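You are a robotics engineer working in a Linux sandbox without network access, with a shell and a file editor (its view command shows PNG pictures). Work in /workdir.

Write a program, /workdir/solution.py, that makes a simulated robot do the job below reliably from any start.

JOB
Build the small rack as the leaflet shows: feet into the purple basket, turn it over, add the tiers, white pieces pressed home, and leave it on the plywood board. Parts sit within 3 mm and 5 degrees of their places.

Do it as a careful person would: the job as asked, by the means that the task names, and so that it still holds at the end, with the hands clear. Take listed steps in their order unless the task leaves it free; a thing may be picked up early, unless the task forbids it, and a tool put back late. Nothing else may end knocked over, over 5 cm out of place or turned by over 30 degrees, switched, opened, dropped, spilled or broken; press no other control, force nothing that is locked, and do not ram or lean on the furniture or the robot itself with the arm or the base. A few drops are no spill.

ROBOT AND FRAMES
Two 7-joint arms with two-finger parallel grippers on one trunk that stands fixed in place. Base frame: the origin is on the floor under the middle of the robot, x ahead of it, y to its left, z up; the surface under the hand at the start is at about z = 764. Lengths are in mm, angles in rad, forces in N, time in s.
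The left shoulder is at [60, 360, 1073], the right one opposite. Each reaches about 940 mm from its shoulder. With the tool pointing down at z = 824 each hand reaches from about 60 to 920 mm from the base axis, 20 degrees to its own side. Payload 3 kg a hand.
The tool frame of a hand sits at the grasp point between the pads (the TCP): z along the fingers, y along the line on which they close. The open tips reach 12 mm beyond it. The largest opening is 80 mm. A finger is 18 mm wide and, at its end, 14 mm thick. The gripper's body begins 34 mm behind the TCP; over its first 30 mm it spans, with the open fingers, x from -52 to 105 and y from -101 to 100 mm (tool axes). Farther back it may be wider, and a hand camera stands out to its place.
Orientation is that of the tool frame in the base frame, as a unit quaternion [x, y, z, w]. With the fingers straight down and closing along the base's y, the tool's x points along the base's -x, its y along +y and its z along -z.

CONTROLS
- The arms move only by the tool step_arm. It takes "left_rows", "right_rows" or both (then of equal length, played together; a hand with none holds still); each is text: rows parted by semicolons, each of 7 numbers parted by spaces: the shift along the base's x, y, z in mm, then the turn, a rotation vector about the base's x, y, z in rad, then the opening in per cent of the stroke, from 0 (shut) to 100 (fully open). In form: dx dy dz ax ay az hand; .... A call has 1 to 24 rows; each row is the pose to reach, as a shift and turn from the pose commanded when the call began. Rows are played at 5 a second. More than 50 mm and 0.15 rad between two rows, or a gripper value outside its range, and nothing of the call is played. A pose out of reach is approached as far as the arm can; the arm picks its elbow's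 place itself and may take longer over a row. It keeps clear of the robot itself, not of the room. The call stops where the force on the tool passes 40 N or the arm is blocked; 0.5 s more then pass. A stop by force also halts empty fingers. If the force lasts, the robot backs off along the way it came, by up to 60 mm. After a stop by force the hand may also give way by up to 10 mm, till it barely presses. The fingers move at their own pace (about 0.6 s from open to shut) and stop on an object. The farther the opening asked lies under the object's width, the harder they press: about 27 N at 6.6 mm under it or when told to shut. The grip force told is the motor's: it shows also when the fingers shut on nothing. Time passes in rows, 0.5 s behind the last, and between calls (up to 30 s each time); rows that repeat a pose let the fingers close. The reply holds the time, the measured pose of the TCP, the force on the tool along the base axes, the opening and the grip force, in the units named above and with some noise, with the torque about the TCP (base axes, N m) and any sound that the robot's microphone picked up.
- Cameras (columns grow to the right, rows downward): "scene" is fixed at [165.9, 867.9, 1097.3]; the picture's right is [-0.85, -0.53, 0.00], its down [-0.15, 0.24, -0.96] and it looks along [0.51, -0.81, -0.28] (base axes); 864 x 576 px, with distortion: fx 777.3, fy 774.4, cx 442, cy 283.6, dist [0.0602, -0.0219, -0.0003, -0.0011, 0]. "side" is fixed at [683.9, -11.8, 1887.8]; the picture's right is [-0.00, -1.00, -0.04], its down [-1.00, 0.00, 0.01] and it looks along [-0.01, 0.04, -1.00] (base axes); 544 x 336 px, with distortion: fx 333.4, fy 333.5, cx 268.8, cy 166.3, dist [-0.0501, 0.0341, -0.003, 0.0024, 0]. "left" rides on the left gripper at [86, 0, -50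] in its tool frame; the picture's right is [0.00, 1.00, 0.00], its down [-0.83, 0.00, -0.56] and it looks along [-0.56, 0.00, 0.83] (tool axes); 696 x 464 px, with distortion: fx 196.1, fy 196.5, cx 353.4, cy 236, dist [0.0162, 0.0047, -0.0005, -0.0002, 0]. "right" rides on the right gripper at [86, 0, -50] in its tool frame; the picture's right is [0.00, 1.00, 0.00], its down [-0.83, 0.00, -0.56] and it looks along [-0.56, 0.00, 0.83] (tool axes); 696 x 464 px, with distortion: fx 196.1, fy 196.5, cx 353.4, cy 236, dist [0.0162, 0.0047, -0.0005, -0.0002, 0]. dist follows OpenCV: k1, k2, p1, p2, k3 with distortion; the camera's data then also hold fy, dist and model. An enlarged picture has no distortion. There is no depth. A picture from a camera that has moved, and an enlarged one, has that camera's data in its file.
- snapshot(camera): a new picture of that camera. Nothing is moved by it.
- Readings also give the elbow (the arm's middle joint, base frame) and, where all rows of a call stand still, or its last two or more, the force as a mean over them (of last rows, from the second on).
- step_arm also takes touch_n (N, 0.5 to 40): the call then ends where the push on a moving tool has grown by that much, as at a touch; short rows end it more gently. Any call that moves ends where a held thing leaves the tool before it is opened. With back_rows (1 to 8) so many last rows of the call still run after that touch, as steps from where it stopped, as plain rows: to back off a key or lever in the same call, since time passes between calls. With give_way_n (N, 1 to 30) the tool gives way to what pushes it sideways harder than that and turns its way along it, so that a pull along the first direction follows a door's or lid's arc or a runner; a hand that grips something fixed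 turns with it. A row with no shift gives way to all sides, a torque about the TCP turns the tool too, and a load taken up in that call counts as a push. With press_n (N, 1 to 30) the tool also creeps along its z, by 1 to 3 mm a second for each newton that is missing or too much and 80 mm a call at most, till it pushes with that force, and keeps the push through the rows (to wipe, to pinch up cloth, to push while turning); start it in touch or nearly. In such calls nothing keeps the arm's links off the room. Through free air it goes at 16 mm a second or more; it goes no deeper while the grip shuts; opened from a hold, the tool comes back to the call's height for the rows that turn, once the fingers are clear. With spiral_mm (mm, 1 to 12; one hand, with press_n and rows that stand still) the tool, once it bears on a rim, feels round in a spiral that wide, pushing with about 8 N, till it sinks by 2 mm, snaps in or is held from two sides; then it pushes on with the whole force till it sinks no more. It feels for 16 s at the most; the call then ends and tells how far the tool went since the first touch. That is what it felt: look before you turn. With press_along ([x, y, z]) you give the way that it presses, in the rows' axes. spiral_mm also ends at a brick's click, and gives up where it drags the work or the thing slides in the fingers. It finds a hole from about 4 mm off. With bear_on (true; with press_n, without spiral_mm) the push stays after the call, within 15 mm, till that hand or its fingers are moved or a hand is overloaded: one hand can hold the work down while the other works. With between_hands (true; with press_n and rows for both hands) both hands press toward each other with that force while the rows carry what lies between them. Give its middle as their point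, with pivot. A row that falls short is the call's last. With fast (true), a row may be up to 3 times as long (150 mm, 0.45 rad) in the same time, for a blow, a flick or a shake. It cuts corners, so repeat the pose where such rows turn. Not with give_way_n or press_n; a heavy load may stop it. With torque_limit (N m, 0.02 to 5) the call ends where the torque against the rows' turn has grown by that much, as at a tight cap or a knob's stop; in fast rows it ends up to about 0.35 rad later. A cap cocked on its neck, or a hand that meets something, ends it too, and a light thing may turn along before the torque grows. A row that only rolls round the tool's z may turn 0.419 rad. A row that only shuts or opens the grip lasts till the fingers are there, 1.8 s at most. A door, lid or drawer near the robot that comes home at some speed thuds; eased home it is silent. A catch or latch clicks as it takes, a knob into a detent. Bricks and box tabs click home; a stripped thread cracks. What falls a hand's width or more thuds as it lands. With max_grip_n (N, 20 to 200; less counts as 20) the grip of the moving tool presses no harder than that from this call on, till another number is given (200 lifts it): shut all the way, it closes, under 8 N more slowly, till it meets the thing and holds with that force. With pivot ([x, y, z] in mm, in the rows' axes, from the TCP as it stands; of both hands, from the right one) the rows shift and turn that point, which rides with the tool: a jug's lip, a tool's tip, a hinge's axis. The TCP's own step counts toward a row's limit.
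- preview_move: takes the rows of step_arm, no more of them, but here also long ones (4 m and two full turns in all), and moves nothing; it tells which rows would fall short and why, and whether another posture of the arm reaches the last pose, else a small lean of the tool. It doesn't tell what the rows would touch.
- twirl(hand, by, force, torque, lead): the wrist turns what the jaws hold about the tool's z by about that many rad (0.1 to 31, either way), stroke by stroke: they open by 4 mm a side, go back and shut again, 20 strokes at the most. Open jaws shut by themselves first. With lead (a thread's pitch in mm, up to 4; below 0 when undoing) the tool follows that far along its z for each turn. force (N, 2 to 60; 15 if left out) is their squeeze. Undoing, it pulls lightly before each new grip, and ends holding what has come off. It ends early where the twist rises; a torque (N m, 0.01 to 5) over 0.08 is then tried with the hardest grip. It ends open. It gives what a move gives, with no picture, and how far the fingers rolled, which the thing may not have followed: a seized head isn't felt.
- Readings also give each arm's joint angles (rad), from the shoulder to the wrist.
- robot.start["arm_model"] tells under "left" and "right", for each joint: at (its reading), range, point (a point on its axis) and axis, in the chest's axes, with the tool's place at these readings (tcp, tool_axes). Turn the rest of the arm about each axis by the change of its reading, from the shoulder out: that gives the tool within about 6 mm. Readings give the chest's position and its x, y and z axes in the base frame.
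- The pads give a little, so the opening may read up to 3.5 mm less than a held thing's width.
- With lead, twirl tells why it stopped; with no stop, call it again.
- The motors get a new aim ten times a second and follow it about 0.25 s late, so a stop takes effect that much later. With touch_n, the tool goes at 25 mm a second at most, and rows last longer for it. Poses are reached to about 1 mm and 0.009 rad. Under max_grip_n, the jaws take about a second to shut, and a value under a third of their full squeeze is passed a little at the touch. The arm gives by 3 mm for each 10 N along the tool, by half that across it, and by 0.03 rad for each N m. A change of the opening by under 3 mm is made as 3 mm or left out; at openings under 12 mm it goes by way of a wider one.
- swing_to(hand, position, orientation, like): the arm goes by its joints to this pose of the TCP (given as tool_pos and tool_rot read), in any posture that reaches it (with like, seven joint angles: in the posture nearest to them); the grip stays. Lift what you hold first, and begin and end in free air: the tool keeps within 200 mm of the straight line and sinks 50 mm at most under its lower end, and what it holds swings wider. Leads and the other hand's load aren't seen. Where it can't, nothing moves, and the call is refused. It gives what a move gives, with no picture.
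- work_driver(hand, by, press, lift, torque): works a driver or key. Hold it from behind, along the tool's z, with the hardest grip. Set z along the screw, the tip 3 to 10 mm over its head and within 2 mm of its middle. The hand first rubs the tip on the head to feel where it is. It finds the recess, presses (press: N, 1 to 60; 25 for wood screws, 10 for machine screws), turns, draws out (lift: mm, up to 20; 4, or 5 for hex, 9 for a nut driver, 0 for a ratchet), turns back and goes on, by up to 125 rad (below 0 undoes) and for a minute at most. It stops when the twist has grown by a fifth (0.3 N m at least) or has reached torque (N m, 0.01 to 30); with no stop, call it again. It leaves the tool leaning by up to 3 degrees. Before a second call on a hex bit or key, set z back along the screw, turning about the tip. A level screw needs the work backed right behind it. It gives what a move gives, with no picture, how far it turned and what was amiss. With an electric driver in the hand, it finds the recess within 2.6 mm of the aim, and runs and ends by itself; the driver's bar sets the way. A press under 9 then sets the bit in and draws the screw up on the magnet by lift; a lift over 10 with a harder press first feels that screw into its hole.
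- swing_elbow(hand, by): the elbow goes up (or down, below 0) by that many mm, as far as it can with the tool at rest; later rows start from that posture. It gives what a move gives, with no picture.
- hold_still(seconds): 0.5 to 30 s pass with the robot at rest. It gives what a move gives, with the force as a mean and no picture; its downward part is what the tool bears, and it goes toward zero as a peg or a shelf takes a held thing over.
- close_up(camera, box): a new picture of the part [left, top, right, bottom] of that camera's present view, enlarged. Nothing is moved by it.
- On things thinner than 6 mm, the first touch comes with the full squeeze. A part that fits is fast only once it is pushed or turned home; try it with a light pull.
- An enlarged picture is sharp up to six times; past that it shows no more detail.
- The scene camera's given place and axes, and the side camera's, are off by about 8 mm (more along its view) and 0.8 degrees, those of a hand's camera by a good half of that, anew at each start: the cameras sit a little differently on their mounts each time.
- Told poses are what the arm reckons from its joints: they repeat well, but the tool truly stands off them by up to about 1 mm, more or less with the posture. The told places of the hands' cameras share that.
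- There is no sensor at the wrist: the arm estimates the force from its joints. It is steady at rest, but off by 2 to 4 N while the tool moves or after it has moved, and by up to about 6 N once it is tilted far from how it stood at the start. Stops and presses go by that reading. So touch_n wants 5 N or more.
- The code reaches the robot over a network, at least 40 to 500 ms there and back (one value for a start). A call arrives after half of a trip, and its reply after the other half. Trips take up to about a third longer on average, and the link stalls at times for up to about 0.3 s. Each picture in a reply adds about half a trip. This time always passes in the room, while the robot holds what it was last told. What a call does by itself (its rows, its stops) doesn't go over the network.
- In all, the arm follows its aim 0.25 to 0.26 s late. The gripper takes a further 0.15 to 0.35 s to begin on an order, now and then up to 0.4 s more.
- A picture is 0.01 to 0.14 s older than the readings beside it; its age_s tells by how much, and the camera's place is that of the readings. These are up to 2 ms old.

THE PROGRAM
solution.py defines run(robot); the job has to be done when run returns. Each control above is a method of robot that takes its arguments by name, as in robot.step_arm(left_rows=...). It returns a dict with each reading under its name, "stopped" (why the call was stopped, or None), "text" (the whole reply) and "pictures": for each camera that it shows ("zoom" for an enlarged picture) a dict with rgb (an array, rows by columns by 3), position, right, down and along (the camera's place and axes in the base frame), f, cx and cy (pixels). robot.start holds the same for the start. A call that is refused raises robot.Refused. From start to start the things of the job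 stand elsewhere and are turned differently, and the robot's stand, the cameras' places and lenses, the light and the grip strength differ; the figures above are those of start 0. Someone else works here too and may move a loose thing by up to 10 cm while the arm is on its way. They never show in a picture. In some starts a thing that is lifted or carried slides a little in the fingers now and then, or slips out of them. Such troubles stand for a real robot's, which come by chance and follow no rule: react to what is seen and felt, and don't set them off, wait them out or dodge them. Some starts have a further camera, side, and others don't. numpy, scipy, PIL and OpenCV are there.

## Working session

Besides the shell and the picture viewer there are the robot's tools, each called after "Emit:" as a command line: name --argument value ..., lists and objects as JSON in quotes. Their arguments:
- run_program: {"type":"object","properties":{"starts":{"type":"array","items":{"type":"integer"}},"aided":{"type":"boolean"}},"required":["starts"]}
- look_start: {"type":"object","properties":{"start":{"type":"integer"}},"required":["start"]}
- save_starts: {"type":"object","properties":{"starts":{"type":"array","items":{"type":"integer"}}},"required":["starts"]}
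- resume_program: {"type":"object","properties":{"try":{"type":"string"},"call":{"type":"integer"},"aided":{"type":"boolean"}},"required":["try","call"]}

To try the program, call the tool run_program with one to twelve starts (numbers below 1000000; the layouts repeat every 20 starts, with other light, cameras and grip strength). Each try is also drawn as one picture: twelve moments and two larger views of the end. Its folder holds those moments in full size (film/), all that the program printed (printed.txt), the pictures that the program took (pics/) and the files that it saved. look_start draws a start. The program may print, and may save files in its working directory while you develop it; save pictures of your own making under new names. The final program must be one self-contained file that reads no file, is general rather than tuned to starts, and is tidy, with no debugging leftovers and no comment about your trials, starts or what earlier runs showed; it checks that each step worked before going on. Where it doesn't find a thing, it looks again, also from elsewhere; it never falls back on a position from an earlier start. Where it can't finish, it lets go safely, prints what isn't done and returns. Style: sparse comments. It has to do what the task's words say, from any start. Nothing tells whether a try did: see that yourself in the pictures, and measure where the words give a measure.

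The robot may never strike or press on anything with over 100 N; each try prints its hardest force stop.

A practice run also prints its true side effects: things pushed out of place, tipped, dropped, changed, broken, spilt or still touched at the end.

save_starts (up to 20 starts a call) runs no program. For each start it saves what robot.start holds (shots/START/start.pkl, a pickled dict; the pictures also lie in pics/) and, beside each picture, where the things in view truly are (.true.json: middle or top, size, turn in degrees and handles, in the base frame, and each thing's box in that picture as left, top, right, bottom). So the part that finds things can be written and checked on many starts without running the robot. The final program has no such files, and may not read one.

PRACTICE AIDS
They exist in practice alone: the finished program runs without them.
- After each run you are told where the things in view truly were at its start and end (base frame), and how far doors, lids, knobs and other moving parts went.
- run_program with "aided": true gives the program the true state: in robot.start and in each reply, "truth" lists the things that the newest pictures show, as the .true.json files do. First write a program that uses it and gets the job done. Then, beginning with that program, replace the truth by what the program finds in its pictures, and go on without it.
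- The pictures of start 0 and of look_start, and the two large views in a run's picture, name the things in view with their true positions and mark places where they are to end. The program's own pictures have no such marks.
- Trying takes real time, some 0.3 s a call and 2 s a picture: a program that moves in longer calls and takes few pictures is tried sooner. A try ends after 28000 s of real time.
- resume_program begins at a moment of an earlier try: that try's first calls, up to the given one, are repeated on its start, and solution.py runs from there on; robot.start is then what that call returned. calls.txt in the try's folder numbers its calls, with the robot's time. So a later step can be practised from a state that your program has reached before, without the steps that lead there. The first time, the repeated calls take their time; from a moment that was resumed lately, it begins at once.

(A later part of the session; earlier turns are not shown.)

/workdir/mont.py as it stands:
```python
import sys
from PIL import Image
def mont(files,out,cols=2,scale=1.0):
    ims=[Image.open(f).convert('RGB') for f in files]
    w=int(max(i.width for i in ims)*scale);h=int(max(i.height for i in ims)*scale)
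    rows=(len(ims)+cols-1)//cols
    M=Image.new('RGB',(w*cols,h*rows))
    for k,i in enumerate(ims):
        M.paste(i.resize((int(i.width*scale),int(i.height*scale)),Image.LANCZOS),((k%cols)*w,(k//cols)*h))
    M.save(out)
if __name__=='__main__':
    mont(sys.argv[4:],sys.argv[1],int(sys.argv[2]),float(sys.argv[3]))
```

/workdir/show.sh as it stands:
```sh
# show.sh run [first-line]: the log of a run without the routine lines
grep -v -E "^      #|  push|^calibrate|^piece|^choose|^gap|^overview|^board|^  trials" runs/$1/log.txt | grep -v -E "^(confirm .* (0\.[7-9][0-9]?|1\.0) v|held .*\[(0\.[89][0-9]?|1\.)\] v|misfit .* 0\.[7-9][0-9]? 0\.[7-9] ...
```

Emit:
run_program --starts '[0,1,2,13]' --aided true

```text
start 0: the program ran to its end; ended at 824 s after 435 calls; force stops 0; side effects: none; picture: runs/016_start0/film.png
truly, at the start (base frame, mm): plywood board top [685.0, 60.0, 772.0], turned -90.0 degrees; purple basket middle [705.0, 60.0, 795.0], turned -90.0 degrees; small pink basket middle [597.0, 335.0, 795.0], turned -90.0 degrees; small blue basket middle [597.0, -215.0, 795.0], turned -90.0 degrees; small foot panel middle [765.0, 235.0, 801.0], turned -90.0 degrees; small foot panel middle [765.0, -115.0, 801.0], turned -90.0 degrees; small side panel middle [765.0, 355.0, 821.0], turned -90.0 degrees; small side panel middle [765.0, -235.0, 821.0], turned -90.0 degrees; small side panel middle [765.0, 415.0, 821.0], turned -90.0 degrees; small side panel middle [765.0, -295.0, 821.0], turned -90.0 degrees; arched handle middle [765.0, 295.0, 800.0], turned -90.0 degrees; arched handle middle [765.0, -175.0, 800.0], turned -90.0 degrees; rack parts board middle [685.0, 60.0, 774.0], turned -90.0 degrees
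truly, at the end (base frame, mm): plywood board top [685.0, 60.0, 772.0], turned -90.0 degrees; purple basket middle [611.0, 24.0, 821.0], turned -88.0 degrees; small pink basket middle [611.0, 25.0, 923.0], turned -88.0 degrees; small blue basket middle [611.0, 27.0, 1025.0], turned -88.0 degrees; small foot panel middle [608.0, 109.0, 800.0], turned -88.0 degrees; small foot panel middle [613.0, -61.0, 800.0], turned -88.0 degrees; small side panel middle [608.0, 110.0, 881.0], turned -88.0 degrees; small side panel middle [614.0, -60.0, 881.0], turned -88.0 degrees; small side panel middle [608.0, 111.0, 983.0], turned -88.0 degrees; small side panel middle [614.0, -59.0, 983.0], turned -88.0 degrees; arched handle middle [608.0, 111.0, 1064.0], turned -88.0 degrees; arched handle middle [614.0, -58.0, 1064.0], turned -88.0 degrees
truly, parts that move: right tool box catch turns from 0 (shut) to 100 (open) degrees: 0 at the start, 0 to 0 on the way, 0 at the end
Trouble: the right hand holds nothing
Trouble: the right hand holds nothing
Trouble: the left hand holds nothing
The rack is built and stands on the board.

start 1: the program ran to its end; ended at 1407 s after 645 calls; force stops 2, the hardest at 53 N; side effects: none; picture: runs/016_start1/film.png
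truly, at the start (base frame, mm): plywood board top [585.0, 110.0, 772.0], turned -90.0 degrees; purple basket middle [605.0, 110.0, 795.0], turned -90.0 degrees; small pink basket middle [497.0, 385.0, 795.0], turned -90.0 degrees; small blue basket middle [497.0, -165.0, 795.0], turned -90.0 degrees; small foot panel middle [665.0, 285.0, 801.0], turned -90.0 degrees; small foot panel middle [665.0, -65.0, 801.0], turned -90.0 degrees; small side panel middle [665.0, 405.0, 821.0], turned -90.0 degrees; small side panel middle [665.0, -185.0, 821.0], turned -90.0 degrees; small side panel middle [665.0, 465.0, 821.0], turned -90.0 degrees; small side panel middle [665.0, -245.0, 821.0], turned -90.0 degrees; arched handle middle [665.0, 345.0, 800.0], turned -90.0 degrees; arched handle middle [665.0, -125.0, 800.0], turned -90.0 degrees; rack parts board middle [585.0, 110.0, 774.0], turned -90.0 degrees; rack leaflet middle [889.0, 122.0, 897.0], turned -90.0 degrees
truly, at the end (base frame, mm): plywood board top [585.0, 110.0, 772.0], turned -90.0 degrees; purple basket middle [536.0, 153.0, 821.0], turned -86.0 degrees; small pink basket middle [536.0, 155.0, 923.0], turned 94.0 degrees; small blue basket middle [545.0, 140.0, 994.0], turned -101.0 degrees; small foot panel middle [529.0, 238.0, 800.0], turned -86.0 degrees; small foot panel middle [542.0, 68.0, 800.0], turned -86.0 degrees; small side panel middle [530.0, 239.0, 881.0], turned -86.0 degrees; small side panel middle [542.0, 69.0, 881.0], turned -86.0 degrees; small side panel middle [530.0, 240.0, 984.0], turned -86.0 degrees; small side panel middle [542.0, 65.0, 985.0], turned -86.0 degrees; arched handle middle [666.0, 344.0, 800.0], turned -90.0 degrees; arched handle middle [665.0,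 -125.0, 800.0], turned -90.0 degrees
truly, parts that move: right tool box catch turns from 0 (shut) to 100 (open) degrees: 0 at the start, 0 to 0 on the way, 0 at the end
Trouble: the left hand holds nothing
Trouble: the right hand holds nothing
Trouble: the blue part was not found again
Trouble: the blue part was not found again
Trouble: stopped in row 13 (right hand): the force on the tool passed its limit at 53 N (the readings are from after the stop); the commanded pose is now the measured one
Trouble: stopped in row 4 (right hand): the force on the tool passed its limit at 49 N (the readings are from after the stop); the commanded pose is now the measured one
Trouble: no hand can get at the blue part
Trouble: no hand can get at the blue part
Trouble: no hand can get at the blue part
Trouble: no hand can get at the blue part
Trouble: no hand can get at the blue part
Trouble: no hand can get at the blue part
Trouble: no hand can get at the blue part
Trouble: no hand can get at the blue part
Trouble: no hand can get at the blue part
Trouble: no hand can get at the blue part
Trouble: no hand can get at the blue part
Trouble: no hand can get at the blue part
Trouble: no hand can get at the blue part
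Trouble: no hand can get at the blue part
Trouble: no hand can get at the blue part
Trouble: no hand can get at the blue part
Trouble: no hand can get at the blue part
Trouble: no hand can get at the blue part
Trouble: no hand can get at the blue part
Trouble: no hand can get at the blue part
Trouble: no hand can get at the blue part
Trouble: no hand can get at the blue part
Trouble: no hand can get at the blue part
Trouble: no hand can get at the blue part
Trouble: no hand can get at the blue part
Trouble: no hand can get at the blue part
Trouble: no hand can get at the blue part
Trouble: no hand can get at the blue part
Trouble: no hand can get at the blue part
Trouble: no hand can get at the blue part
Trouble: no hand can get at the blue part
Trouble: no hand can get at the blue part
Trouble: no hand can get at the blue part
Trouble: no hand can get at the blue part
Trouble: no hand can get at the blue part
Not done, still to be fitted: blue, handle, handle

start 2: the program ran to its end; ended at 850 s after 416 calls; force stops 0; side effects: none; picture: runs/016_start2/film.png
truly, at the start (base frame, mm): plywood board top [635.0, 210.0, 772.0], turned -90.0 degrees; purple basket middle [655.0, 210.0, 795.0], turned -90.0 degrees; small pink basket middle [547.0, 485.0, 795.0], turned -90.0 degrees; small blue basket middle [547.0, -65.0, 795.0], turned -90.0 degrees; small foot panel middle [715.0, 385.0, 801.0], turned -90.0 degrees; small foot panel middle [715.0, 35.0, 801.0], turned -90.0 degrees; small side panel middle [715.0, 505.0, 821.0], turned -90.0 degrees; small side panel middle [715.0, -85.0, 821.0], turned -90.0 degrees; small side panel middle [715.0, 565.0, 821.0], turned -90.0 degrees; small side panel middle [715.0, -145.0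, 821.0], turned -90.0 degrees; arched handle middle [715.0, 445.0, 800.0], turned -90.0 degrees; arched handle middle [715.0, -25.0, 800.0], turned -90.0 degrees; rack parts board middle [635.0, 210.0, 774.0], turned -90.0 degrees; rack leaflet middle [963.0, 148.0, 897.0], turned -92.0 degrees
truly, at the end (base frame, mm): plywood board top [635.0, 210.0, 772.0], turned -90.0 degrees; purple basket middle [554.0, 165.0, 821.0], turned 89.0 degrees; small pink basket middle [554.0, 165.0, 923.0], turned -91.0 degrees; small blue basket middle [555.0, 166.0, 1025.0], turned -91.0 degrees; small foot panel middle [553.0, 80.0, 800.0], turned 89.0 degrees; small foot panel middle [555.0, 250.0, 800.0], turned 89.0 degrees; small side panel middle [556.0, 250.0, 983.0], turned -91.0 degrees; small side panel middle [553.0, 80.0, 881.0], turned -91.0 degrees; small side panel middle [555.0, 250.0, 881.0], turned -91.0 degrees; small side panel middle [554.0, 80.0, 983.0], turned -91.0 degrees; arched handle middle [556.0, 251.0, 1064.0], turned -91.0 degrees; arched handle middle [554.0, 81.0, 1064.0], turned -91.0 degrees
truly, parts that move: right tool box catch turns from 0 (shut) to 100 (open) degrees: 0 at the start, 0 to 0 on the way, 0 at the end
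Trouble: the left hand holds nothing
Trouble: the right arm fell short
Trouble: the right arm fell short
The rack is built and stands on the board.

start 13: the program ran to its end; ended at 5195 s after 2459 calls; force stops 0; side effects: mr base on the floor; mr foot1 on the floor; mr foot2 on the floor; picture: runs/016_start13/film.png
truly, at the start (base frame, mm): plywood board top [635.0, 110.0, 772.0], turned -90.0 degrees; purple basket middle [655.0, 110.0, 795.0], turned -90.0 degrees; small pink basket middle [547.0, 385.0, 795.0], turned -90.0 degrees; small blue basket middle [547.0, -165.0, 795.0], turned -90.0 degrees; small foot panel middle [715.0, 285.0, 801.0], turned -90.0 degrees; small foot panel middle [715.0, -65.0, 801.0], turned -90.0 degrees; small side panel middle [715.0, 405.0, 821.0], turned -90.0 degrees; small side panel middle [715.0, -185.0, 821.0], turned -90.0 degrees; small side panel middle [715.0, 465.0, 821.0], turned -90.0 degrees; small side panel middle [715.0, -245.0, 821.0], turned -90.0 degrees; arched handle middle [715.0, 345.0, 800.0], turned -90.0 degrees; arched handle middle [715.0, -125.0, 800.0], turned -90.0 degrees; rack parts board middle [635.0, 110.0, 774.0], turned -90.0 degrees
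truly, at the end (base frame, mm): plywood board top [635.0, 110.0, 772.0], turned -90.0 degrees; purple basket middle [219.0, 512.0, 49.0], turned 0.0 degrees; small pink basket middle [547.0, 385.0, 795.0], turned -90.0 degrees; small blue basket middle [550.0, -180.0, 795.0], turned -80.0 degrees; small foot panel middle [135.0, 511.0, 28.0], turned 0.0 degrees; small foot panel middle [304.0, 512.0, 28.0], turned 0.0 degrees; small side panel middle [715.0, 405.0, 821.0], turned -90.0 degrees; small side panel middle [715.0, -185.0, 821.0], turned -90.0 degrees; small side panel middle [715.0, 465.0, 821.0], turned -90.0 degrees; small side panel middle [715.0, -245.0, 821.0], turned -90.0 degrees; arched handle middle [715.0, 345.0, 800.0], turned -90.0 degrees; arched handle middle [715.0, -125.0, 800.0], turned -90.0 degrees
truly, parts that move: right tool box catch turns from 0 (shut) to 100 (open) degrees: 0 at the start, 0 to 0 on the way, 0 at the end
Trouble: the left hand holds nothing
Trouble: the purple part was not found again
Trouble: the purple part was not found again
Trouble: the purple part was not found again
Trouble: the purple part was not found again
Trouble: the purple part was not found again
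Trouble: the purple part was not found again
Trouble: the purple part was not found again
Trouble: the purple part was not found again
Trouble: the purple part was not found again
Trouble: the purple part was not found again
Trouble: the purple part was not found again
Trouble: the purple part was not found again
Trouble: the purple part was not found again
Trouble: the purple part was not found again
Trouble: the purple part was not found again
Trouble: the purple part was not found again
Trouble: the purple part was not found again
Trouble: the purple part was not found again
Trouble: the purple part was not found again
Trouble: the purple part was not found again
Trouble: the purple part was not found again
Trouble: the purple part was not found again
Trouble: the purple part was not found again
Trouble: the purple part was not found again
Trouble: the purple part was not found again
Trouble: the purple part was not found again
Trouble: the purple part was not found again
Trouble: the purple part was not found again
Trouble: the purple part was not found again
Trouble: the purple part was not found again
Trouble: the purple part was not found again
Trouble: the purple part was not found again
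Trouble: the purple part was not found again
Trouble: the purple part was not found again
Trouble: the purple part was not found again
Trouble: the purple part was not found again
Trouble: the purple part was not found again
Trouble: the purple part was not found again
Trouble: the purple part was not found again
Trouble: the purple part was not found again
Not done, still to be fitted: side, side, pink, side, side, blue, handle, handle
```

```bash
cd /workdir; for s in 0 2; do echo == $s; sh show.sh 016_start$s | grep -v -E "^(SEAT|PICK .* 30 3[0-9]\.)" ; done; echo == 1; sh show.sh 016_start1 | grep -v "no hand can"| grep -v -E "^(SEAT|PICK .* 30 3[0-9]\.)"; echo == 13;  sh show.sh 016_start13 | head -16
```

```text
== 0
spot purple [(0.48, '[699.7 58.6 810.7 | 89.7 -0.1 1.4]'), (0.88, '[705.8 59.4 771.5 | 89.9 -0.1 179.9]')]
spot pink [(0.94, '[597.6 334.9 817.6 | 90.1 -0.0 0.0]'), (0.42, '[608.5 350.4 774.8 | 90.3 -0.8 -177.4]')]
spot blue [(0.93, '[597.0 -216.0 818.1 | 89.8 0.6 -0.1]'), (0.18, '[586.1 -172.6 773.0 | -0.1 -0.2 175.7]')]
INJECT drop foot [705.8 -22.7 844.0 | -0.2 0.3 -0.3]
TROUBLE the right hand holds nothing heard: snap
DROPPED foot [705.9 -22.8 844.0 | -0.2 0.3 -0.3] heard: snap
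sight foot [706.2 -24.5 806.9 | -0.4 0.2 3.7] 0.88 v033_right
sight foot [706.2 -24.3 807.8 | -0.3 0.3 4.1] 0.85 v037_right
PRESS right [684.7 -21.8 845.3 | -0.2 -0.1 -0.0]
HAND OVER left purple [554.0 -40.0 1032.1 | 152.9 11.8 -81.8] [567.6 -92.2 1132.7 | 117.1 -76.0 134.0] [0.0 55.5 -8.0 | -180.0 0.0 -171.0] 248.7
  unwound right
set down row 6 (right hand): touch
INJECT slide side [-19.6 0.0 -1.4 | 0.0 0.0 0.0]
held side [19.2 0.4 1.4 | -0.4 0.0 -0.2] [0.36 0.57 0.9  0.9 ] v051_left
PICK left pink [542.1 334.9 809.6 | -89.9 0.0 9.0] [0.0 55.5 -8.0 | 0.0 0.0 171.0] (16, 0.0, True) 40 28.55 381.5
INJECT slide side [-8.2 0.0 -1.5 | 0.0 0.0 0.0]
held side [8.2 1.1 1.7 | -0.2 0.0 0.5] [0.59 0.63 0.87 0.87] v066_left
PICK right blue [541.5 -215.9 810.0 | 89.8 0.6 -9.1] [0.0 55.5 -8.0 | -180.0 0.0 -171.0] (16, 0.0, True) 40 26.39 510.2
INJECT drop blue [603.1 -197.1 965.8 | 89.8 0.2 0.1]
TROUBLE the right hand holds nothing heard: snap
DROPPED blue [603.2 -197.6 965.8 | 89.8 0.1 0.0] heard: snap
spot blue [(0.89, '[596.4 -212.1 818.9 | 89.8 -0.2 -0.2]'), (0.54, '[595.9 -210.6 788.5 | 89.5 -2.2 -179.0]')]
sight blue [596.4 -212.1 818.9 | 89.8 -0.2 -0.2] 0.89 v076_right
spot blue [(0.85, '[596.7 -212.0 819.2 | 89.6 0.1 0.1]'), (0.24, '[609.1 -218.2 774.7 | 92.1 1.4 179.8]')]
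sight blue [596.7 -212.0 819.2 | 89.6 0.1 0.1] 0.85 v080_right
PICK left blue [541.2 -211.6 811.2 | -90.4 0.0 9.0] [0.0 55.5 -8.0 | 0.0 0.0 171.0] (16, 0.0, True) 40 35.11 566.6
INJECT drop handle [707.5 224.3 994.6 | 0.1 -0.4 -0.1]
TROUBLE the left hand holds nothing 
DROPPED handle [706.7 223.8 994.5 | 0.1 -0.4 -0.1] 
sight handle [727.0 239.2 790.9 | -3.4 -3.0 90.3] 0.93 v090_left
sight handle [727.2 239.6 791.2 | 176.6 3.1 -93.2] 0.83 v094_left
PICK left handle [779.2 248.8 804.4 | -94.1 -11.7 3.2] [-52.0 -9.7 -12.9 | 90.0 75.0 -0.0] (9, 24.0, False) 33 69.27 668.9
held handle [1.6 -0.9 -1.0 | -1.3 0.3 -1.2] [0.67 0.55 0.67 0.68] v099_left
HAND OVER left handle [554.0 -140.0 1069.3 | 108.5 29.9 164.0] [532.7 -209.4 1061.3 | -159.0 16.0 104.4] [-0.5 -0.0 39.7 | 0.0 7.0 180.0] 693.7
held handle [-2.8 -0.6 1.2 | 0.9 0.2 0.6] [0.69 0.59 0.67 0.69] v100_right
held handle [-0.3 0.3 -0.3 | -0.4 -0.1 -0.1] [0.79 0.57 0.78 0.79] v101_right
end 824.2 1036
== 2
spot purple [(0.48, '[647.5 210.3 812.8 | 89.8 -0.0 1.3]'), (0.91, '[654.6 210.4 772.7 | 90.0 -0.1 -179.9]')]
spot pink [(0.94, '[546.8 485.2 818.4 | 90.0 0.4 0.2]'), (0.4, '[542.8 500.5 775.1 | 90.0 -1.2 178.2]')]
spot blue [(0.97, '[546.6 -64.4 818.7 | 89.9 0.1 0.1]'), (0.38, '[560.7 -75.3 766.4 | 89.0 0.9 -178.3]')]
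PICK left foot [714.6 385.2 818.6 | 0.0 0.1 -0.2] [0.0 0.0 34.0 | 180.0 0.0 180.0] (6, 0.0, True) 30 28.59 77.5
INJECT slide foot [8.2 0.0 -1.5 | 0.0 0.0 0.0]
INJECT drop foot [660.0 117.0 845.3 | -0.4 -0.1 0.1]
TROUBLE the left hand holds nothing heard: snap
DROPPED foot [660.3 116.7 845.3 | -0.4 0.0 0.1] heard: snap
sight foot [688.0 80.5 781.0 | -179.6 -0.8 80.6] 0.93 v033_left
sight foot [688.0 80.7 780.5 | -179.4 -0.8 77.9] 0.82 v037_left
PICK left foot [660.0 96.8 793.1 | 0.6 0.8 12.1] [28.0 8.5 18.6 | 0.0 0.0 90.0] (30.7, 0.0, False) 39.7 48.76 197.6
held foot [-0.3 -0.1 1.0 | -0.2 -0.2 0.0] [0.79 0.6  0.79 0.79] v042_left
HAND OVER left foot [504.0 107.0 1032.3 | 95.3 14.1 158.1] [518.9 28.5 1044.6 | -168.8 20.9 105.3] [-52.0 0.0 22.5 | 0.0 90.0 0.0] 221.0
held foot [-1.6 -0.2 -0.9 | 0.2 -0.3 -0.2] [0.78 0.78 0.8  0.81] v043_right
held foot [1.1 0.4 -0.1 | 0.4 0.3 0.3] [0.79 0.69 0.79 0.8 ] v044_right
HAND OVER right foot [504.0 7.0 1040.0 | -121.5 -19.1 75.3] [457.7 54.4 1052.0 | 150.4 -16.0 -72.0] [14.1 0.0 34.7 | 0.0 7.0 180.0] 252.5
held foot [-1.6 -0.4 0.3 | 0.1 0.7 0.2] [0.78 0.78 0.78 0.8 ] v045_left
PICK left purple [656.8 295.7 833.4 | -0.0 0.1 0.1] [85.0 -0.0 -61.0 | -90.0 0.0 0.0] (6, 0.0, False) 30 25.99 311.7
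HAND OVER left purple [504.0 7.0 1032.3 | 172.9 11.8 -81.9] [534.1 -37.4 1133.2 | 138.0 -75.7 133.2] [0.0 55.5 -8.0 | -180.0 0.0 -171.0] 326.2
  short right
TROUBLE the right arm fell short heard: snap
  short right
TROUBLE the right arm fell short heard: snap
HAND OVER right purple [504.0 7.0 1032.6 | 166.8 -6.2 109.9] [424.7 67.8 976.6 | 48.0 -77.8 29.5] [-85.0 -0.0 -61.0 | 90.0 0.0 0.0] 369.6
HAND OVER left purple [504.0 7.0 1032.3 | 172.8 11.2 -85.2] [529.5 -40.3 1159.7 | 150.5 -78.0 121.0] [30.0 -55.5 -8.0 | 0.0 0.0 -171.0] 397.5
set down row 6 (right hand): touch
PICK left pink [491.3 485.2 810.5 | -90.0 -0.4 8.8] [0.0 55.5 -8.0 | 0.0 0.0 171.0] (16, 0.0, True) 40 32.7 541.8
PICK left side [714.4 505.1 852.9 | -0.0 -0.0 -0.1] [0.0 0.0 68.5 | 180.0 0.0 180.0] (6, 0.0, True) 30 29.69 585.8
INJECT slide side [14.8 0.0 -2.8 | 0.0 0.0 0.0]
held side [-15.0 0.2 2.8 | -0.1 0.1 0.4] [0.49 0.89 0.91 0.92] v076_left
PICK left blue [491.1 -64.3 810.8 | -90.1 -0.1 8.9] [0.0 55.5 -8.0 | 0.0 0.0 171.0] (16, 0.0, True) 40 28.14 685.7
INJECT slide blue [-20.3 0.0 -2.2 | 0.0 0.0 0.0]
held blue [20.1 1.2 2.6 | -0.1 0.1 0.9] [0.58 0.71 0.74 0.85] v086_left
PICK left handle [714.5 445.1 823.5 | 0.1 0.2 0.2] [0.0 0.0 39.0 | 180.0 0.0 180.0] (6, 0.0, True) 30 28.95 736.9
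INJECT slide handle [-8.5 0.0 -2.5 | 0.0 0.0 0.0]
INJECT slide handle [-11.5 0.0 -0.9 | 0.0 0.0 0.0]
held handle [11.2 1.1 0.1 | -0.5 -0.6 -0.2] [0.79 0.92 0.93 0.94] v096_right
end 850.2 1137
== 1
spot purple [(0.43, '[597.7 125.1 815.8 | 90.5 -1.7 4.0]'), (0.92, '[605.1 110.2 772.1 | 90.0 0.0 -179.9]')]
spot pink [(0.97, '[497.1 385.1 817.7 | 90.0 0.3 0.1]'), (0.44, '[506.5 400.4 773.2 | 90.0 -0.5 173.5]')]
spot blue [(0.97, '[497.4 -164.7 818.1 | 90.0 0.1 0.0]'), (0.2, '[507.5 -213.0 768.2 | 0.3 0.2 178.4]')]
PICK left foot [664.9 285.0 818.1 | -0.0 -0.1 0.0] [0.0 0.0 34.0 | 180.0 0.0 180.0] (6, 0.0, True) 30 26.33 69.0
PICK left purple [605.2 193.5 832.5 | 0.5 0.0 -0.1] [85.0 -0.0 -61.0 | -90.0 0.0 0.0] (6, 0.0, False) 30 24.77 174.7
HAND OVER left purple [456.0 8.0 1032.0 | 172.8 12.0 -81.8] [486.5 -37.0 1133.2 | 138.1 -75.9 133.1] [0.0 55.5 -8.0 | -180.0 0.0 -171.0] 188.0
set down row 7 (right hand): touch
PICK left side [664.7 404.7 852.2 | -0.1 0.0 -0.0] [0.0 0.0 68.5 | 180.0 0.0 180.0] (6, 0.0, True) 30 26.4 227.6
PICK right side [665.5 -184.7 852.2 | -0.0 0.1 -0.1] [0.0 0.0 68.5 | 180.0 0.0 180.0] (6, 0.0, True) 30 27.89 270.0
PICK left pink [552.6 385.0 809.6 | 90.0 0.3 9.1] [0.0 -55.5 -8.0 | 180.0 0.0 171.0] (16, 0.0, True) 40 32.49 319.3
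INJECT drop pink [517.3 209.8 992.9 | 159.5 0.1 -0.1]
INJECT still held 8.9
  unwound left
PICK left side [664.9 464.7 852.0 | 0.1 0.0 -0.1] [0.0 0.0 68.5 | 180.0 0.0 180.0] (6, 0.0, True) 30 26.87 370.4
INJECT drop side [612.0 360.8 870.4 | 0.1 -0.0 0.2]
TROUBLE the left hand holds nothing 
DROPPED side [611.5 359.5 870.3 | 0.0 -0.0 -0.4] 
sight side [642.3 429.0 791.7 | -175.2 0.3 -90.0] 0.9 v058_left
sight side [642.7 429.3 791.4 | 4.7 -0.1 89.8] 0.78 v062_left
PICK left side [590.0 435.3 799.8 | -85.3 -0.2 0.1] [-52.0 8.5 -10.3 | -90.0 90.0 0.0] (9, 15.0, False) 33 47.42 423.9
held side [0.0 0.2 -0.0 | -0.0 0.2 0.1] [0.68 0.6  0.68 0.7 ] v067_left
HAND OVER left side [456.0 8.0 1032.0 | 89.5 12.3 161.5] [507.8 -67.3 1056.1 | -176.2 17.7 102.8] [0.0 0.0 68.5 | 180.0 0.0 180.0] 448.9
PICK right side [665.6 -244.8 852.0 | -0.1 0.1 -0.2] [0.0 0.0 68.5 | 180.0 0.0 180.0] (6, 0.0, True) 30 27.06 511.2
PICK right blue [441.9 -164.8 810.1 | 90.0 0.1 -9.0] [0.0 55.5 -8.0 | -180.0 0.0 -171.0] (16, 0.0, True) 40 22.34 561.4
INJECT drop blue [568.4 67.6 1101.3 | 90.4 0.4 -0.0]
TROUBLE the right hand holds nothing heard: snap
DROPPED blue [568.6 67.2 1101.3 | 90.3 0.1 -0.1] heard: snap
spot blue []
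sight blue [513.7 68.3 1016.1 | -105.7 -34.3 19.4] 0.93 v080_left
spot blue [(0.46, '[576.7 75.9 813.4 | -3.8 -0.7 -0.0]'), (0.45, '[597.1 76.0 783.9 | -3.3 0.2 178.1]')]
sight blue [576.7 75.9 813.4 | -3.8 -0.7 -0.0] 0.46 v084_left
spot blue []
sight blue [522.8 66.1 991.6 | -117.3 -50.5 46.2] 0.41 v088_left
spot blue [(0.4, '[590.5 94.4 820.8 | 89.2 -0.8 0.1]'), (0.39, '[603.8 105.2 768.4 | 89.3 -1.0 -179.4]')]
sight blue [560.9 101.0 881.9 | 161.5 -71.1 134.9] 0.59 v092_left
spot blue []
sight blue [512.8 70.9 1020.1 | -104.3 -31.8 18.4] 0.7 v096_right
spot blue [(0.44, '[593.5 85.2 822.3 | 90.5 0.2 -1.0]'), (0.46, '[606.4 91.0 776.3 | 89.5 0.2 179.8]')]
sight blue [599.7 104.1 864.7 | -176.6 -17.0 74.4] 0.46 v100_left
spot blue []
sight blue [636.6 406.2 1115.7 | -86.5 26.7 132.6] 0.79 v104_left
spot blue []
sight blue [579.2 75.8 1099.8 | 100.4 -8.7 -7.5] 0.28 v108_left
TROUBLE the blue part was not found again heard: snap
spot blue []
sight blue [534.9 33.6 947.9 | 55.8 57.2 150.9] 0.45 v112_left
spot blue [(0.33, '[592.8 87.3 825.7 | 89.7 0.6 -0.7]'), (0.32, '[608.1 97.6 771.4 | 89.7 -1.6 -178.8]')]
sight blue [569.8 109.9 871.3 | -16.7 68.2 -126.3] 0.49 v116_left
spot blue []
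sight blue [522.8 18.6 975.8 | 50.6 62.2 139.5] 0.44 v120_left
spot blue [(0.38, '[596.7 93.6 821.3 | 90.4 -0.1 -0.7]'), (0.41, '[613.6 105.8 764.8 | 90.7 -1.6 -179.4]')]
sight blue [557.2 104.1 882.1 | 176.2 -74.0 126.1] 0.55 v124_left
spot blue [(0.21, '[852.4 0.3 823.5 | 3.8 -0.1 0.8]')]
sight blue [511.1 74.9 1027.5 | -102.5 -27.6 16.6] 0.6 v128_right
spot blue [(0.43, '[593.4 84.5 824.2 | 90.6 -0.0 -1.2]'), (0.47, '[610.9 98.2 764.2 | 89.6 0.8 -179.8]')]
sight blue [610.9 98.2 764.2 | 89.6 0.8 -179.8] 0.47 v132_left
spot blue []
sight blue [643.6 367.7 1136.9 | 66.7 63.2 -115.1] 0.49 v136_left
spot blue []
sight blue [576.8 77.9 1103.3 | 95.3 -11.4 -9.6] 0.28 v140_left
TROUBLE the blue part was not found again heard: snap
spot blue []
sight blue [513.8 68.3 1016.3 | -105.7 -34.3 19.3] 0.94 v144_left
spot blue [(0.44, '[595.1 88.8 817.5 | 91.4 0.7 -0.5]'), (0.43, '[608.2 94.1 772.2 | 90.4 0.6 -179.2]')]
sight blue [595.1 88.8 817.5 | 91.4 0.7 -0.5] 0.44 v148_left
spot blue []
sight blue [513.8 68.2 1016.0 | -105.7 -34.2 19.4] 0.93 v152_left
spot blue [(0.46, '[590.1 86.5 819.7 | 89.4 -0.4 1.2]'), (0.5, '[601.0 94.8 779.0 | 90.3 -0.6 -179.3]')]
sight blue [601.0 94.8 779.0 | 90.3 -0.6 -179.3] 0.5 v156_left
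spot blue []
sight blue [513.6 70.6 1019.8 | -104.6 -32.2 18.6] 0.72 v160_right
spot blue [(0.46, '[596.5 84.7 818.5 | 90.1 1.4 2.4]'), (0.47, '[608.0 92.7 766.8 | 90.2 0.0 -178.7]')]
sight blue [608.0 92.7 766.8 | 90.2 0.0 -178.7] 0.47 v164_left
spot blue []
sight blue [467.9 159.8 1173.8 | 82.3 68.1 -14.0] 0.45 v168_left
spot blue [(0.43, '[573.6 85.8 832.3 | -2.9 0.6 -0.3]'), (0.44, '[580.2 87.6 791.1 | -1.3 1.9 179.5]')]
sight blue [577.7 33.3 873.3 | 11.8 67.1 -160.7] 0.73 v172_left
PICK right blue [569.2 24.4 953.6 | 76.4 11.2 -22.0] [-77.9 -0.7 -23.0 | 110.0 0.0 90.0] (46.0, 32.0, False) 70.0 65.85 1187.0
TROUBLE row 13 (right hand): the force on the tool passed its limit at 53 N (the readings are from after the stop)
PICK right blue [569.2 24.4 953.6 | 76.4 11.2 -22.0] [-77.9 -0.7 -23.0 | 110.0 0.0 90.0] (46.0, 32.0, False) 70.0 95.85 1216.7
TROUBLE row 4 (right hand): the force on the tool passed its limit at 49 N (the readings are from after the stop)
end 1407.0 1509
== 13
spot purple [(0.46, '[649.0 110.3 810.9 | 90.0 0.5 1.1]'), (0.87, '[655.4 110.8 771.2 | 90.1 -0.1 179.9]')]
spot pink [(0.95, '[547.0 385.9 817.3 | 90.0 0.0 0.1]'), (0.42, '[560.9 397.2 764.2 | 90.2 -0.7 -178.8]')]
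spot blue [(0.92, '[547.4 -164.8 818.1 | 90.0 0.7 0.1]'), (0.12, '[548.5 -211.1 772.2 | -0.9 1.0 179.7]')]
PICK left foot [715.1 285.7 817.4 | 0.0 -0.1 0.0] [0.0 0.0 34.0 | 180.0 0.0 180.0] (6, 0.0, True) 30 28.78 69.7
SEAT left foot [655.9 196.3 832.1 | 0.1 -0.3 0.1] 530.37 103.3
PICK right foot [715.6 -64.4 817.0 | 0.0 0.0 -0.4] [0.0 0.0 34.0 | 180.0 0.0 180.0] (6, 0.0, True) 30 32.5 128.2
INJECT slide foot [-18.4 0.0 -0.2 | 0.0 0.0 0.0]
SEAT right foot [656.8 26.0 833.0 | 0.2 0.1 -0.2] 624.4 145.5
held foot [18.5 0.8 0.5 | 0.0 -0.2 1.2] [0.51 0.67 0.9  0.92] v033_right
PICK left purple [656.5 195.3 832.8 | 0.1 0.2 0.0] [85.0 -0.0 -61.0 | -90.0 0.0 0.0] (6, 0.0, False) 30 27.15 183.0
HAND OVER left purple [504.0 8.0 1032.2 | 173.0 11.6 -81.8] [534.3 -37.0 1133.3 | 138.2 -75.9 132.8] [0.0 55.5 -8.0 | -180.0 0.0 -171.0] 196.4
INJECT drop purple [479.2 -38.6 1124.1 | -41.3 75.9 56.6]
TROUBLE the left hand holds nothing heard: snapheard: thudheard: thud, thud, thud
DROPPED purple [479.4 -38.2 1122.8 | -41.9 75.8 56.1] heard: snapheard: thudheard: thud, thud, thud
spot purple []
sight purple [471.9 -18.1 1119.6 | 19.6 77.7 -71.9] 0.07 v038_right
```

```bash
cd /workdir; grep -n -A26 "HAND OVER left purple" runs/016_start2/log.txt | head -42 | cut -c1-175; ls runs/016_start1 | grep -E "v08[0-7].*jpg"; python mont.py tmp/m.png 3 0.62 runs/016_start1/v082_left_sight.jpg runs/016_start1/v086_left_sight.jpg runs/016_start1/v067_left_held.jpg runs/016_start0/v099_left_held.jpg runs/016_start0/v100_right_held.jpg runs/016_start2/v043_right_held.jpg
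```

```text
198:HAND OVER left purple [504.0 7.0 1032.3 | 172.9 11.8 -81.9] [534.1 -37.4 1133.2 | 138.0 -75.7 133.2] [0.0 55.5 -8.0 | -180.0 0.0 -171.0] 326.2
199-      #158 t332 l p[ 504.    7. 1032.] e[ 0.1 -0.4 -0.3] a[-0.2  0.  -0.1] F[ 1.  4. -2.] gap4.9 st417 w[-103.   90.  -63.] q[-10.  19.  28. 130.  96.  85. -70.] 
200-      #159 t336 r p[ 534. -166. 1156.] e[-0.3 -0.1  0.5] a[-0.1  0.2  0.1] F[-2. -2.  7.] gap40.0 st402 w[81. 84. 34.] q[ 130.   10. -133.  132.   86.   92.   44.] 
201-held purple [-0.6 -2.0 -0.0 | -0.0 0.3 -4.7] [0.88] v052_right
202-      #161 t338 r p[ 534.  -84. 1135.] e[-0.   0.5  0.2] a[-0.5  0.2 -0. ] F[-0. -3.  4.] gap40.0 st402 w[93. 80. 29.] q[ 132.    5. -123.  133.   94.   83.   40.] 
203-held purple [0.2 0.2 0.6 | 0.0 -0.0 0.5] [0.9] v053_right
204-      #163 t341 r p[ 534.  -69. 1134.] e[-0.2 -0.4  0.4] a[-0.   0.2  0. ] F[-2. -2.  4.] gap40.0 st404 w[95. 79. 29.] q[ 132.    4. -121.  132.   95.   81.   40.] 
205-      #164 t343 r p[ 534.  -44. 1132.] e[-0.2  0.2  0.1] a[-0.   0.2  0. ] F[ 1. -4.  5.] gap40.0 st409 w[98. 76. 29.] q[ 133.    2. -118.  131.   96.   77.   39.] 
206-      #165 t345 r p[ 534.  -45. 1132.] e[-0.  -0.   0.3] a[-0.   0.2  0. ] F[ 2. -4.  6.] gap9.2 st409 w[98. 76. 29.] q[ 133.    2. -118.  131.   96.   77.   39.] 
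207-gap 9.2
208-      #166 t347 l p[ 504.    6. 1032.] e[ 0.2 -0.7 -0.2] a[ 0.1 -0.2 -0.3] F[ 1.  5. -1.] gap21.9 st418 w[-103.   90.  -63.] q[-10.  19.  28. 129.  96.  85. -70.] 
209-      #167 t349 l p[ 518.   95. 1020.] e[ 0.1 -0.4  0.1] a[ 0.1 -0.2 -0.3] F[-1.  5. -2.] gap21.9 st413 w[-93.  98. -62.] q[-16.  19.  23. 130.  87.  92. -70.] 
210-      #168 t352 l p[ 380.  553. 1172.] e[-0.1 -0.7  0.1] a[0.2 0.  0. ] F[ 0. -1.  0.] gap21.9 st418 w[  0.  78. -31.] q[-45. -35.  11. 136.   6.  78. -37.] 
211-      #170 t357 r p[ 512.   68. 1011.] e[ 0.5 -0.1  0.3] a[-0.  -0.4 -0.3] F[2. 0. 1.] gap9.2 st582 w[ 41.  80. -14.] q[ 160.  -45. -114.   99.    4.   68.   13.] 
212-      #171 t359 r p[505. 106. 970.] e[ 12.  -60.6  83.8] a[  6.3  34.2 -37.2] F[-0.  0.  2.] gap9.2 st596 w[ 24.  70. -24.] q[164. -77. -91.  92. -53.  84.  22.] EXTRA ['r
213-  short right
214-      #173 t361 r p[504. 106. 969.] e[ 11.8 -60.9  82.7] a[  6.5  33.5 -37.2] F[ 0. -0.  1.] gap9.2 st594 w[ 24.  69. -24.] q[164. -75. -92.  92. -52.  82.  21.] EXTRA ['r
215-TROUBLE the right arm fell short heard: snap
216-      #175 t365 r p[505. 106. 968.] e[ 12.3 -60.6  82.4] a[  6.3  33.6 -36.6] F[1. 1. 0.] gap9.2 st596 w[ 24.  69. -25.] q[164. -76. -92.  92. -52.  83.  21.] EXTRA ['righ
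217-  short right
218-      #177 t367 r p[505. 106. 968.] e[ 12.3 -60.6  82.5] a[  6.5  32.9 -36.6] F[-0. -0.  1.] gap9.2 st594 w[ 23.  68. -25.] q[164. -75. -92.  92. -52.  83.  21.] EXTRA ['r
219-TROUBLE the right arm fell short heard: snap
220-HAND OVER right purple [504.0 7.0 1032.6 | 166.8 -6.2 109.9] [424.7 67.8 976.6 | 48.0 -77.8 29.5] [-85.0 -0.0 -61.0 | 90.0 0.0 0.0] 369.6
221-      #179 t375 r p[ 505.    7. 1033.] e[0.8 0.1 0.2] a[-0.1  0.1 -0.1] F[-1. -2.  3.] gap9.2 st372 w[109.  49. -43.] q[ 129.  -65. -104.  136.  -71.   -7.   86.] 
222-      #180 t379 l p[452. 194. 953.] e[-0.1  0.6 -0.2] a[-0.2 -0.   0.1] F[ 0.  5. -0.] gap30.0 st381 w[-81. 112.  46.] q[-36.  27.  29. 137.  69.  96.  29.] 
223-held purple [0.4 0.1 0.9 | 0.4 -0.6 -0.4] [0.83] v054_left
224-      #182 t382 l p[434. 109. 970.] e[-0.1  0.7  0.2] a[-0.1  0.  -0.1] F[ 2.  4. -2.] gap30.0 st358 w[-91. 103.  47.] q[-31.  23.  35. 141.  80.  91.  28.] 
--
233:HAND OVER left purple [504.0 7.0 1032.3 | 172.8 11.2 -85.2] [529.5 -40.3 1159.7 | 150.5 -78.0 121.0] [30.0 -55.5 -8.0 | 0.0 0.0 -171.0] 397.5
234-      #191 t403 l p[ 504.    6. 1032.] e[-0.5 -0.5  0. ] a[0.  0.4 0.1] F[ 1.  4. -5.] gap4.9 st412 w[-102.   86.  -62.] q[-23.  20.  43. 130.  94.  77. -68.] 
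235-      #192 t407 r p[ 533. -171. 1173.] e[ 0.6 -1.3 -0.3] a[0.1 0.1 0. ] F[ 0. -3.  4.] gap40.2 st405 w[83. 89. 34.] q[ 23.  -8. -24. 132.  81.  86.  45.] 
236-held purple [-0.1 -0.8 -0.9 | -0.0 0.1 0.4] [0.86] v056_right
237-      #194 t410 r p[ 531.  -79. 1164.] e[-0.1 -0.4 -0.5] a[-0.1  0.1  0.1] F[-1. -4.  5.] gap40.2 st407 w[92. 79. 34.] q[ 28.  -6. -16. 131.  90.  76.  45.] 
238-held purple [0.2 0.0 0.5 | 0.0 0.0 0.1] [0.9] v057_right
239-      #196 t412 r p[ 531.  -64. 1162.] e[ 0.2 -1.1 -0.5] a[0.  0.2 0.1] F[ 2. -3.  4.] gap40.2 st409 w[94. 77. 34.] q[ 29.  -5. -15. 131.  91.  75.  45.] 
240-      #197 t414 r p[ 531.  -39. 1160.] e[ 0.1 -0.6 -0.1] a[0.  0.2 0.1] F[ 0. -4.  2.] gap40.2 st414 w[96. 75. 33.] q[ 30.  -4. -14. 130.  93.  73.  45.] 
241-      #198 t416 r p[ 531.  -39. 1160.] e[ 0.3 -0.8  0.1] a[ 0.  -0.   0.3] F[ 2. -4.  4.] gap9.2 st415 w[96. 75. 33.] q[ 30.  -4. -14. 130.  93.  73.  45.] 
242-gap 9.2
243-      #199 t418 l p[ 504.    7. 1032.] e[-0.1  0.  -0.6] a[ 0.   0.5 -0.1] F[ 2.  6. -3.] gap21.9 st413 w[-102.   87.  -61.] q[-23.  20.  43. 130.  93.  77. -68.] 
244-      #200 t420 l p[ 516.   97. 1025.] e[-0.4  0.9 -0.3] a[ 0.   0.5 -0.1] F[-0.  4. -2.] gap21.9 st406 w[-92.  95. -61.] q[-30.  19.  37. 132.  85.  86. -67.] 
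245-      #201 t424 l p[ 380.  554. 1173.] e[0.5 0.1 0.3] a[-0.1  0.   0.1] F[2. 0. 2.] gap21.9 st420 w[ -0.  78. -31.] q[-61. -37.  23. 136.  14.  80. -45.] 
246-      #203 t428 r p[ 511.   55. 1022.] e[ 0.5 -0.3 -0.2] a[-0.2 -0.1  0. ] F[2. 1. 3.] gap9.2 st580 w[ 40.  81. -13.] q[ 40.  24. -11.  97.  45.  85. -11.] 
v082_left_sight.jpg
v086_left_sight.jpg
```

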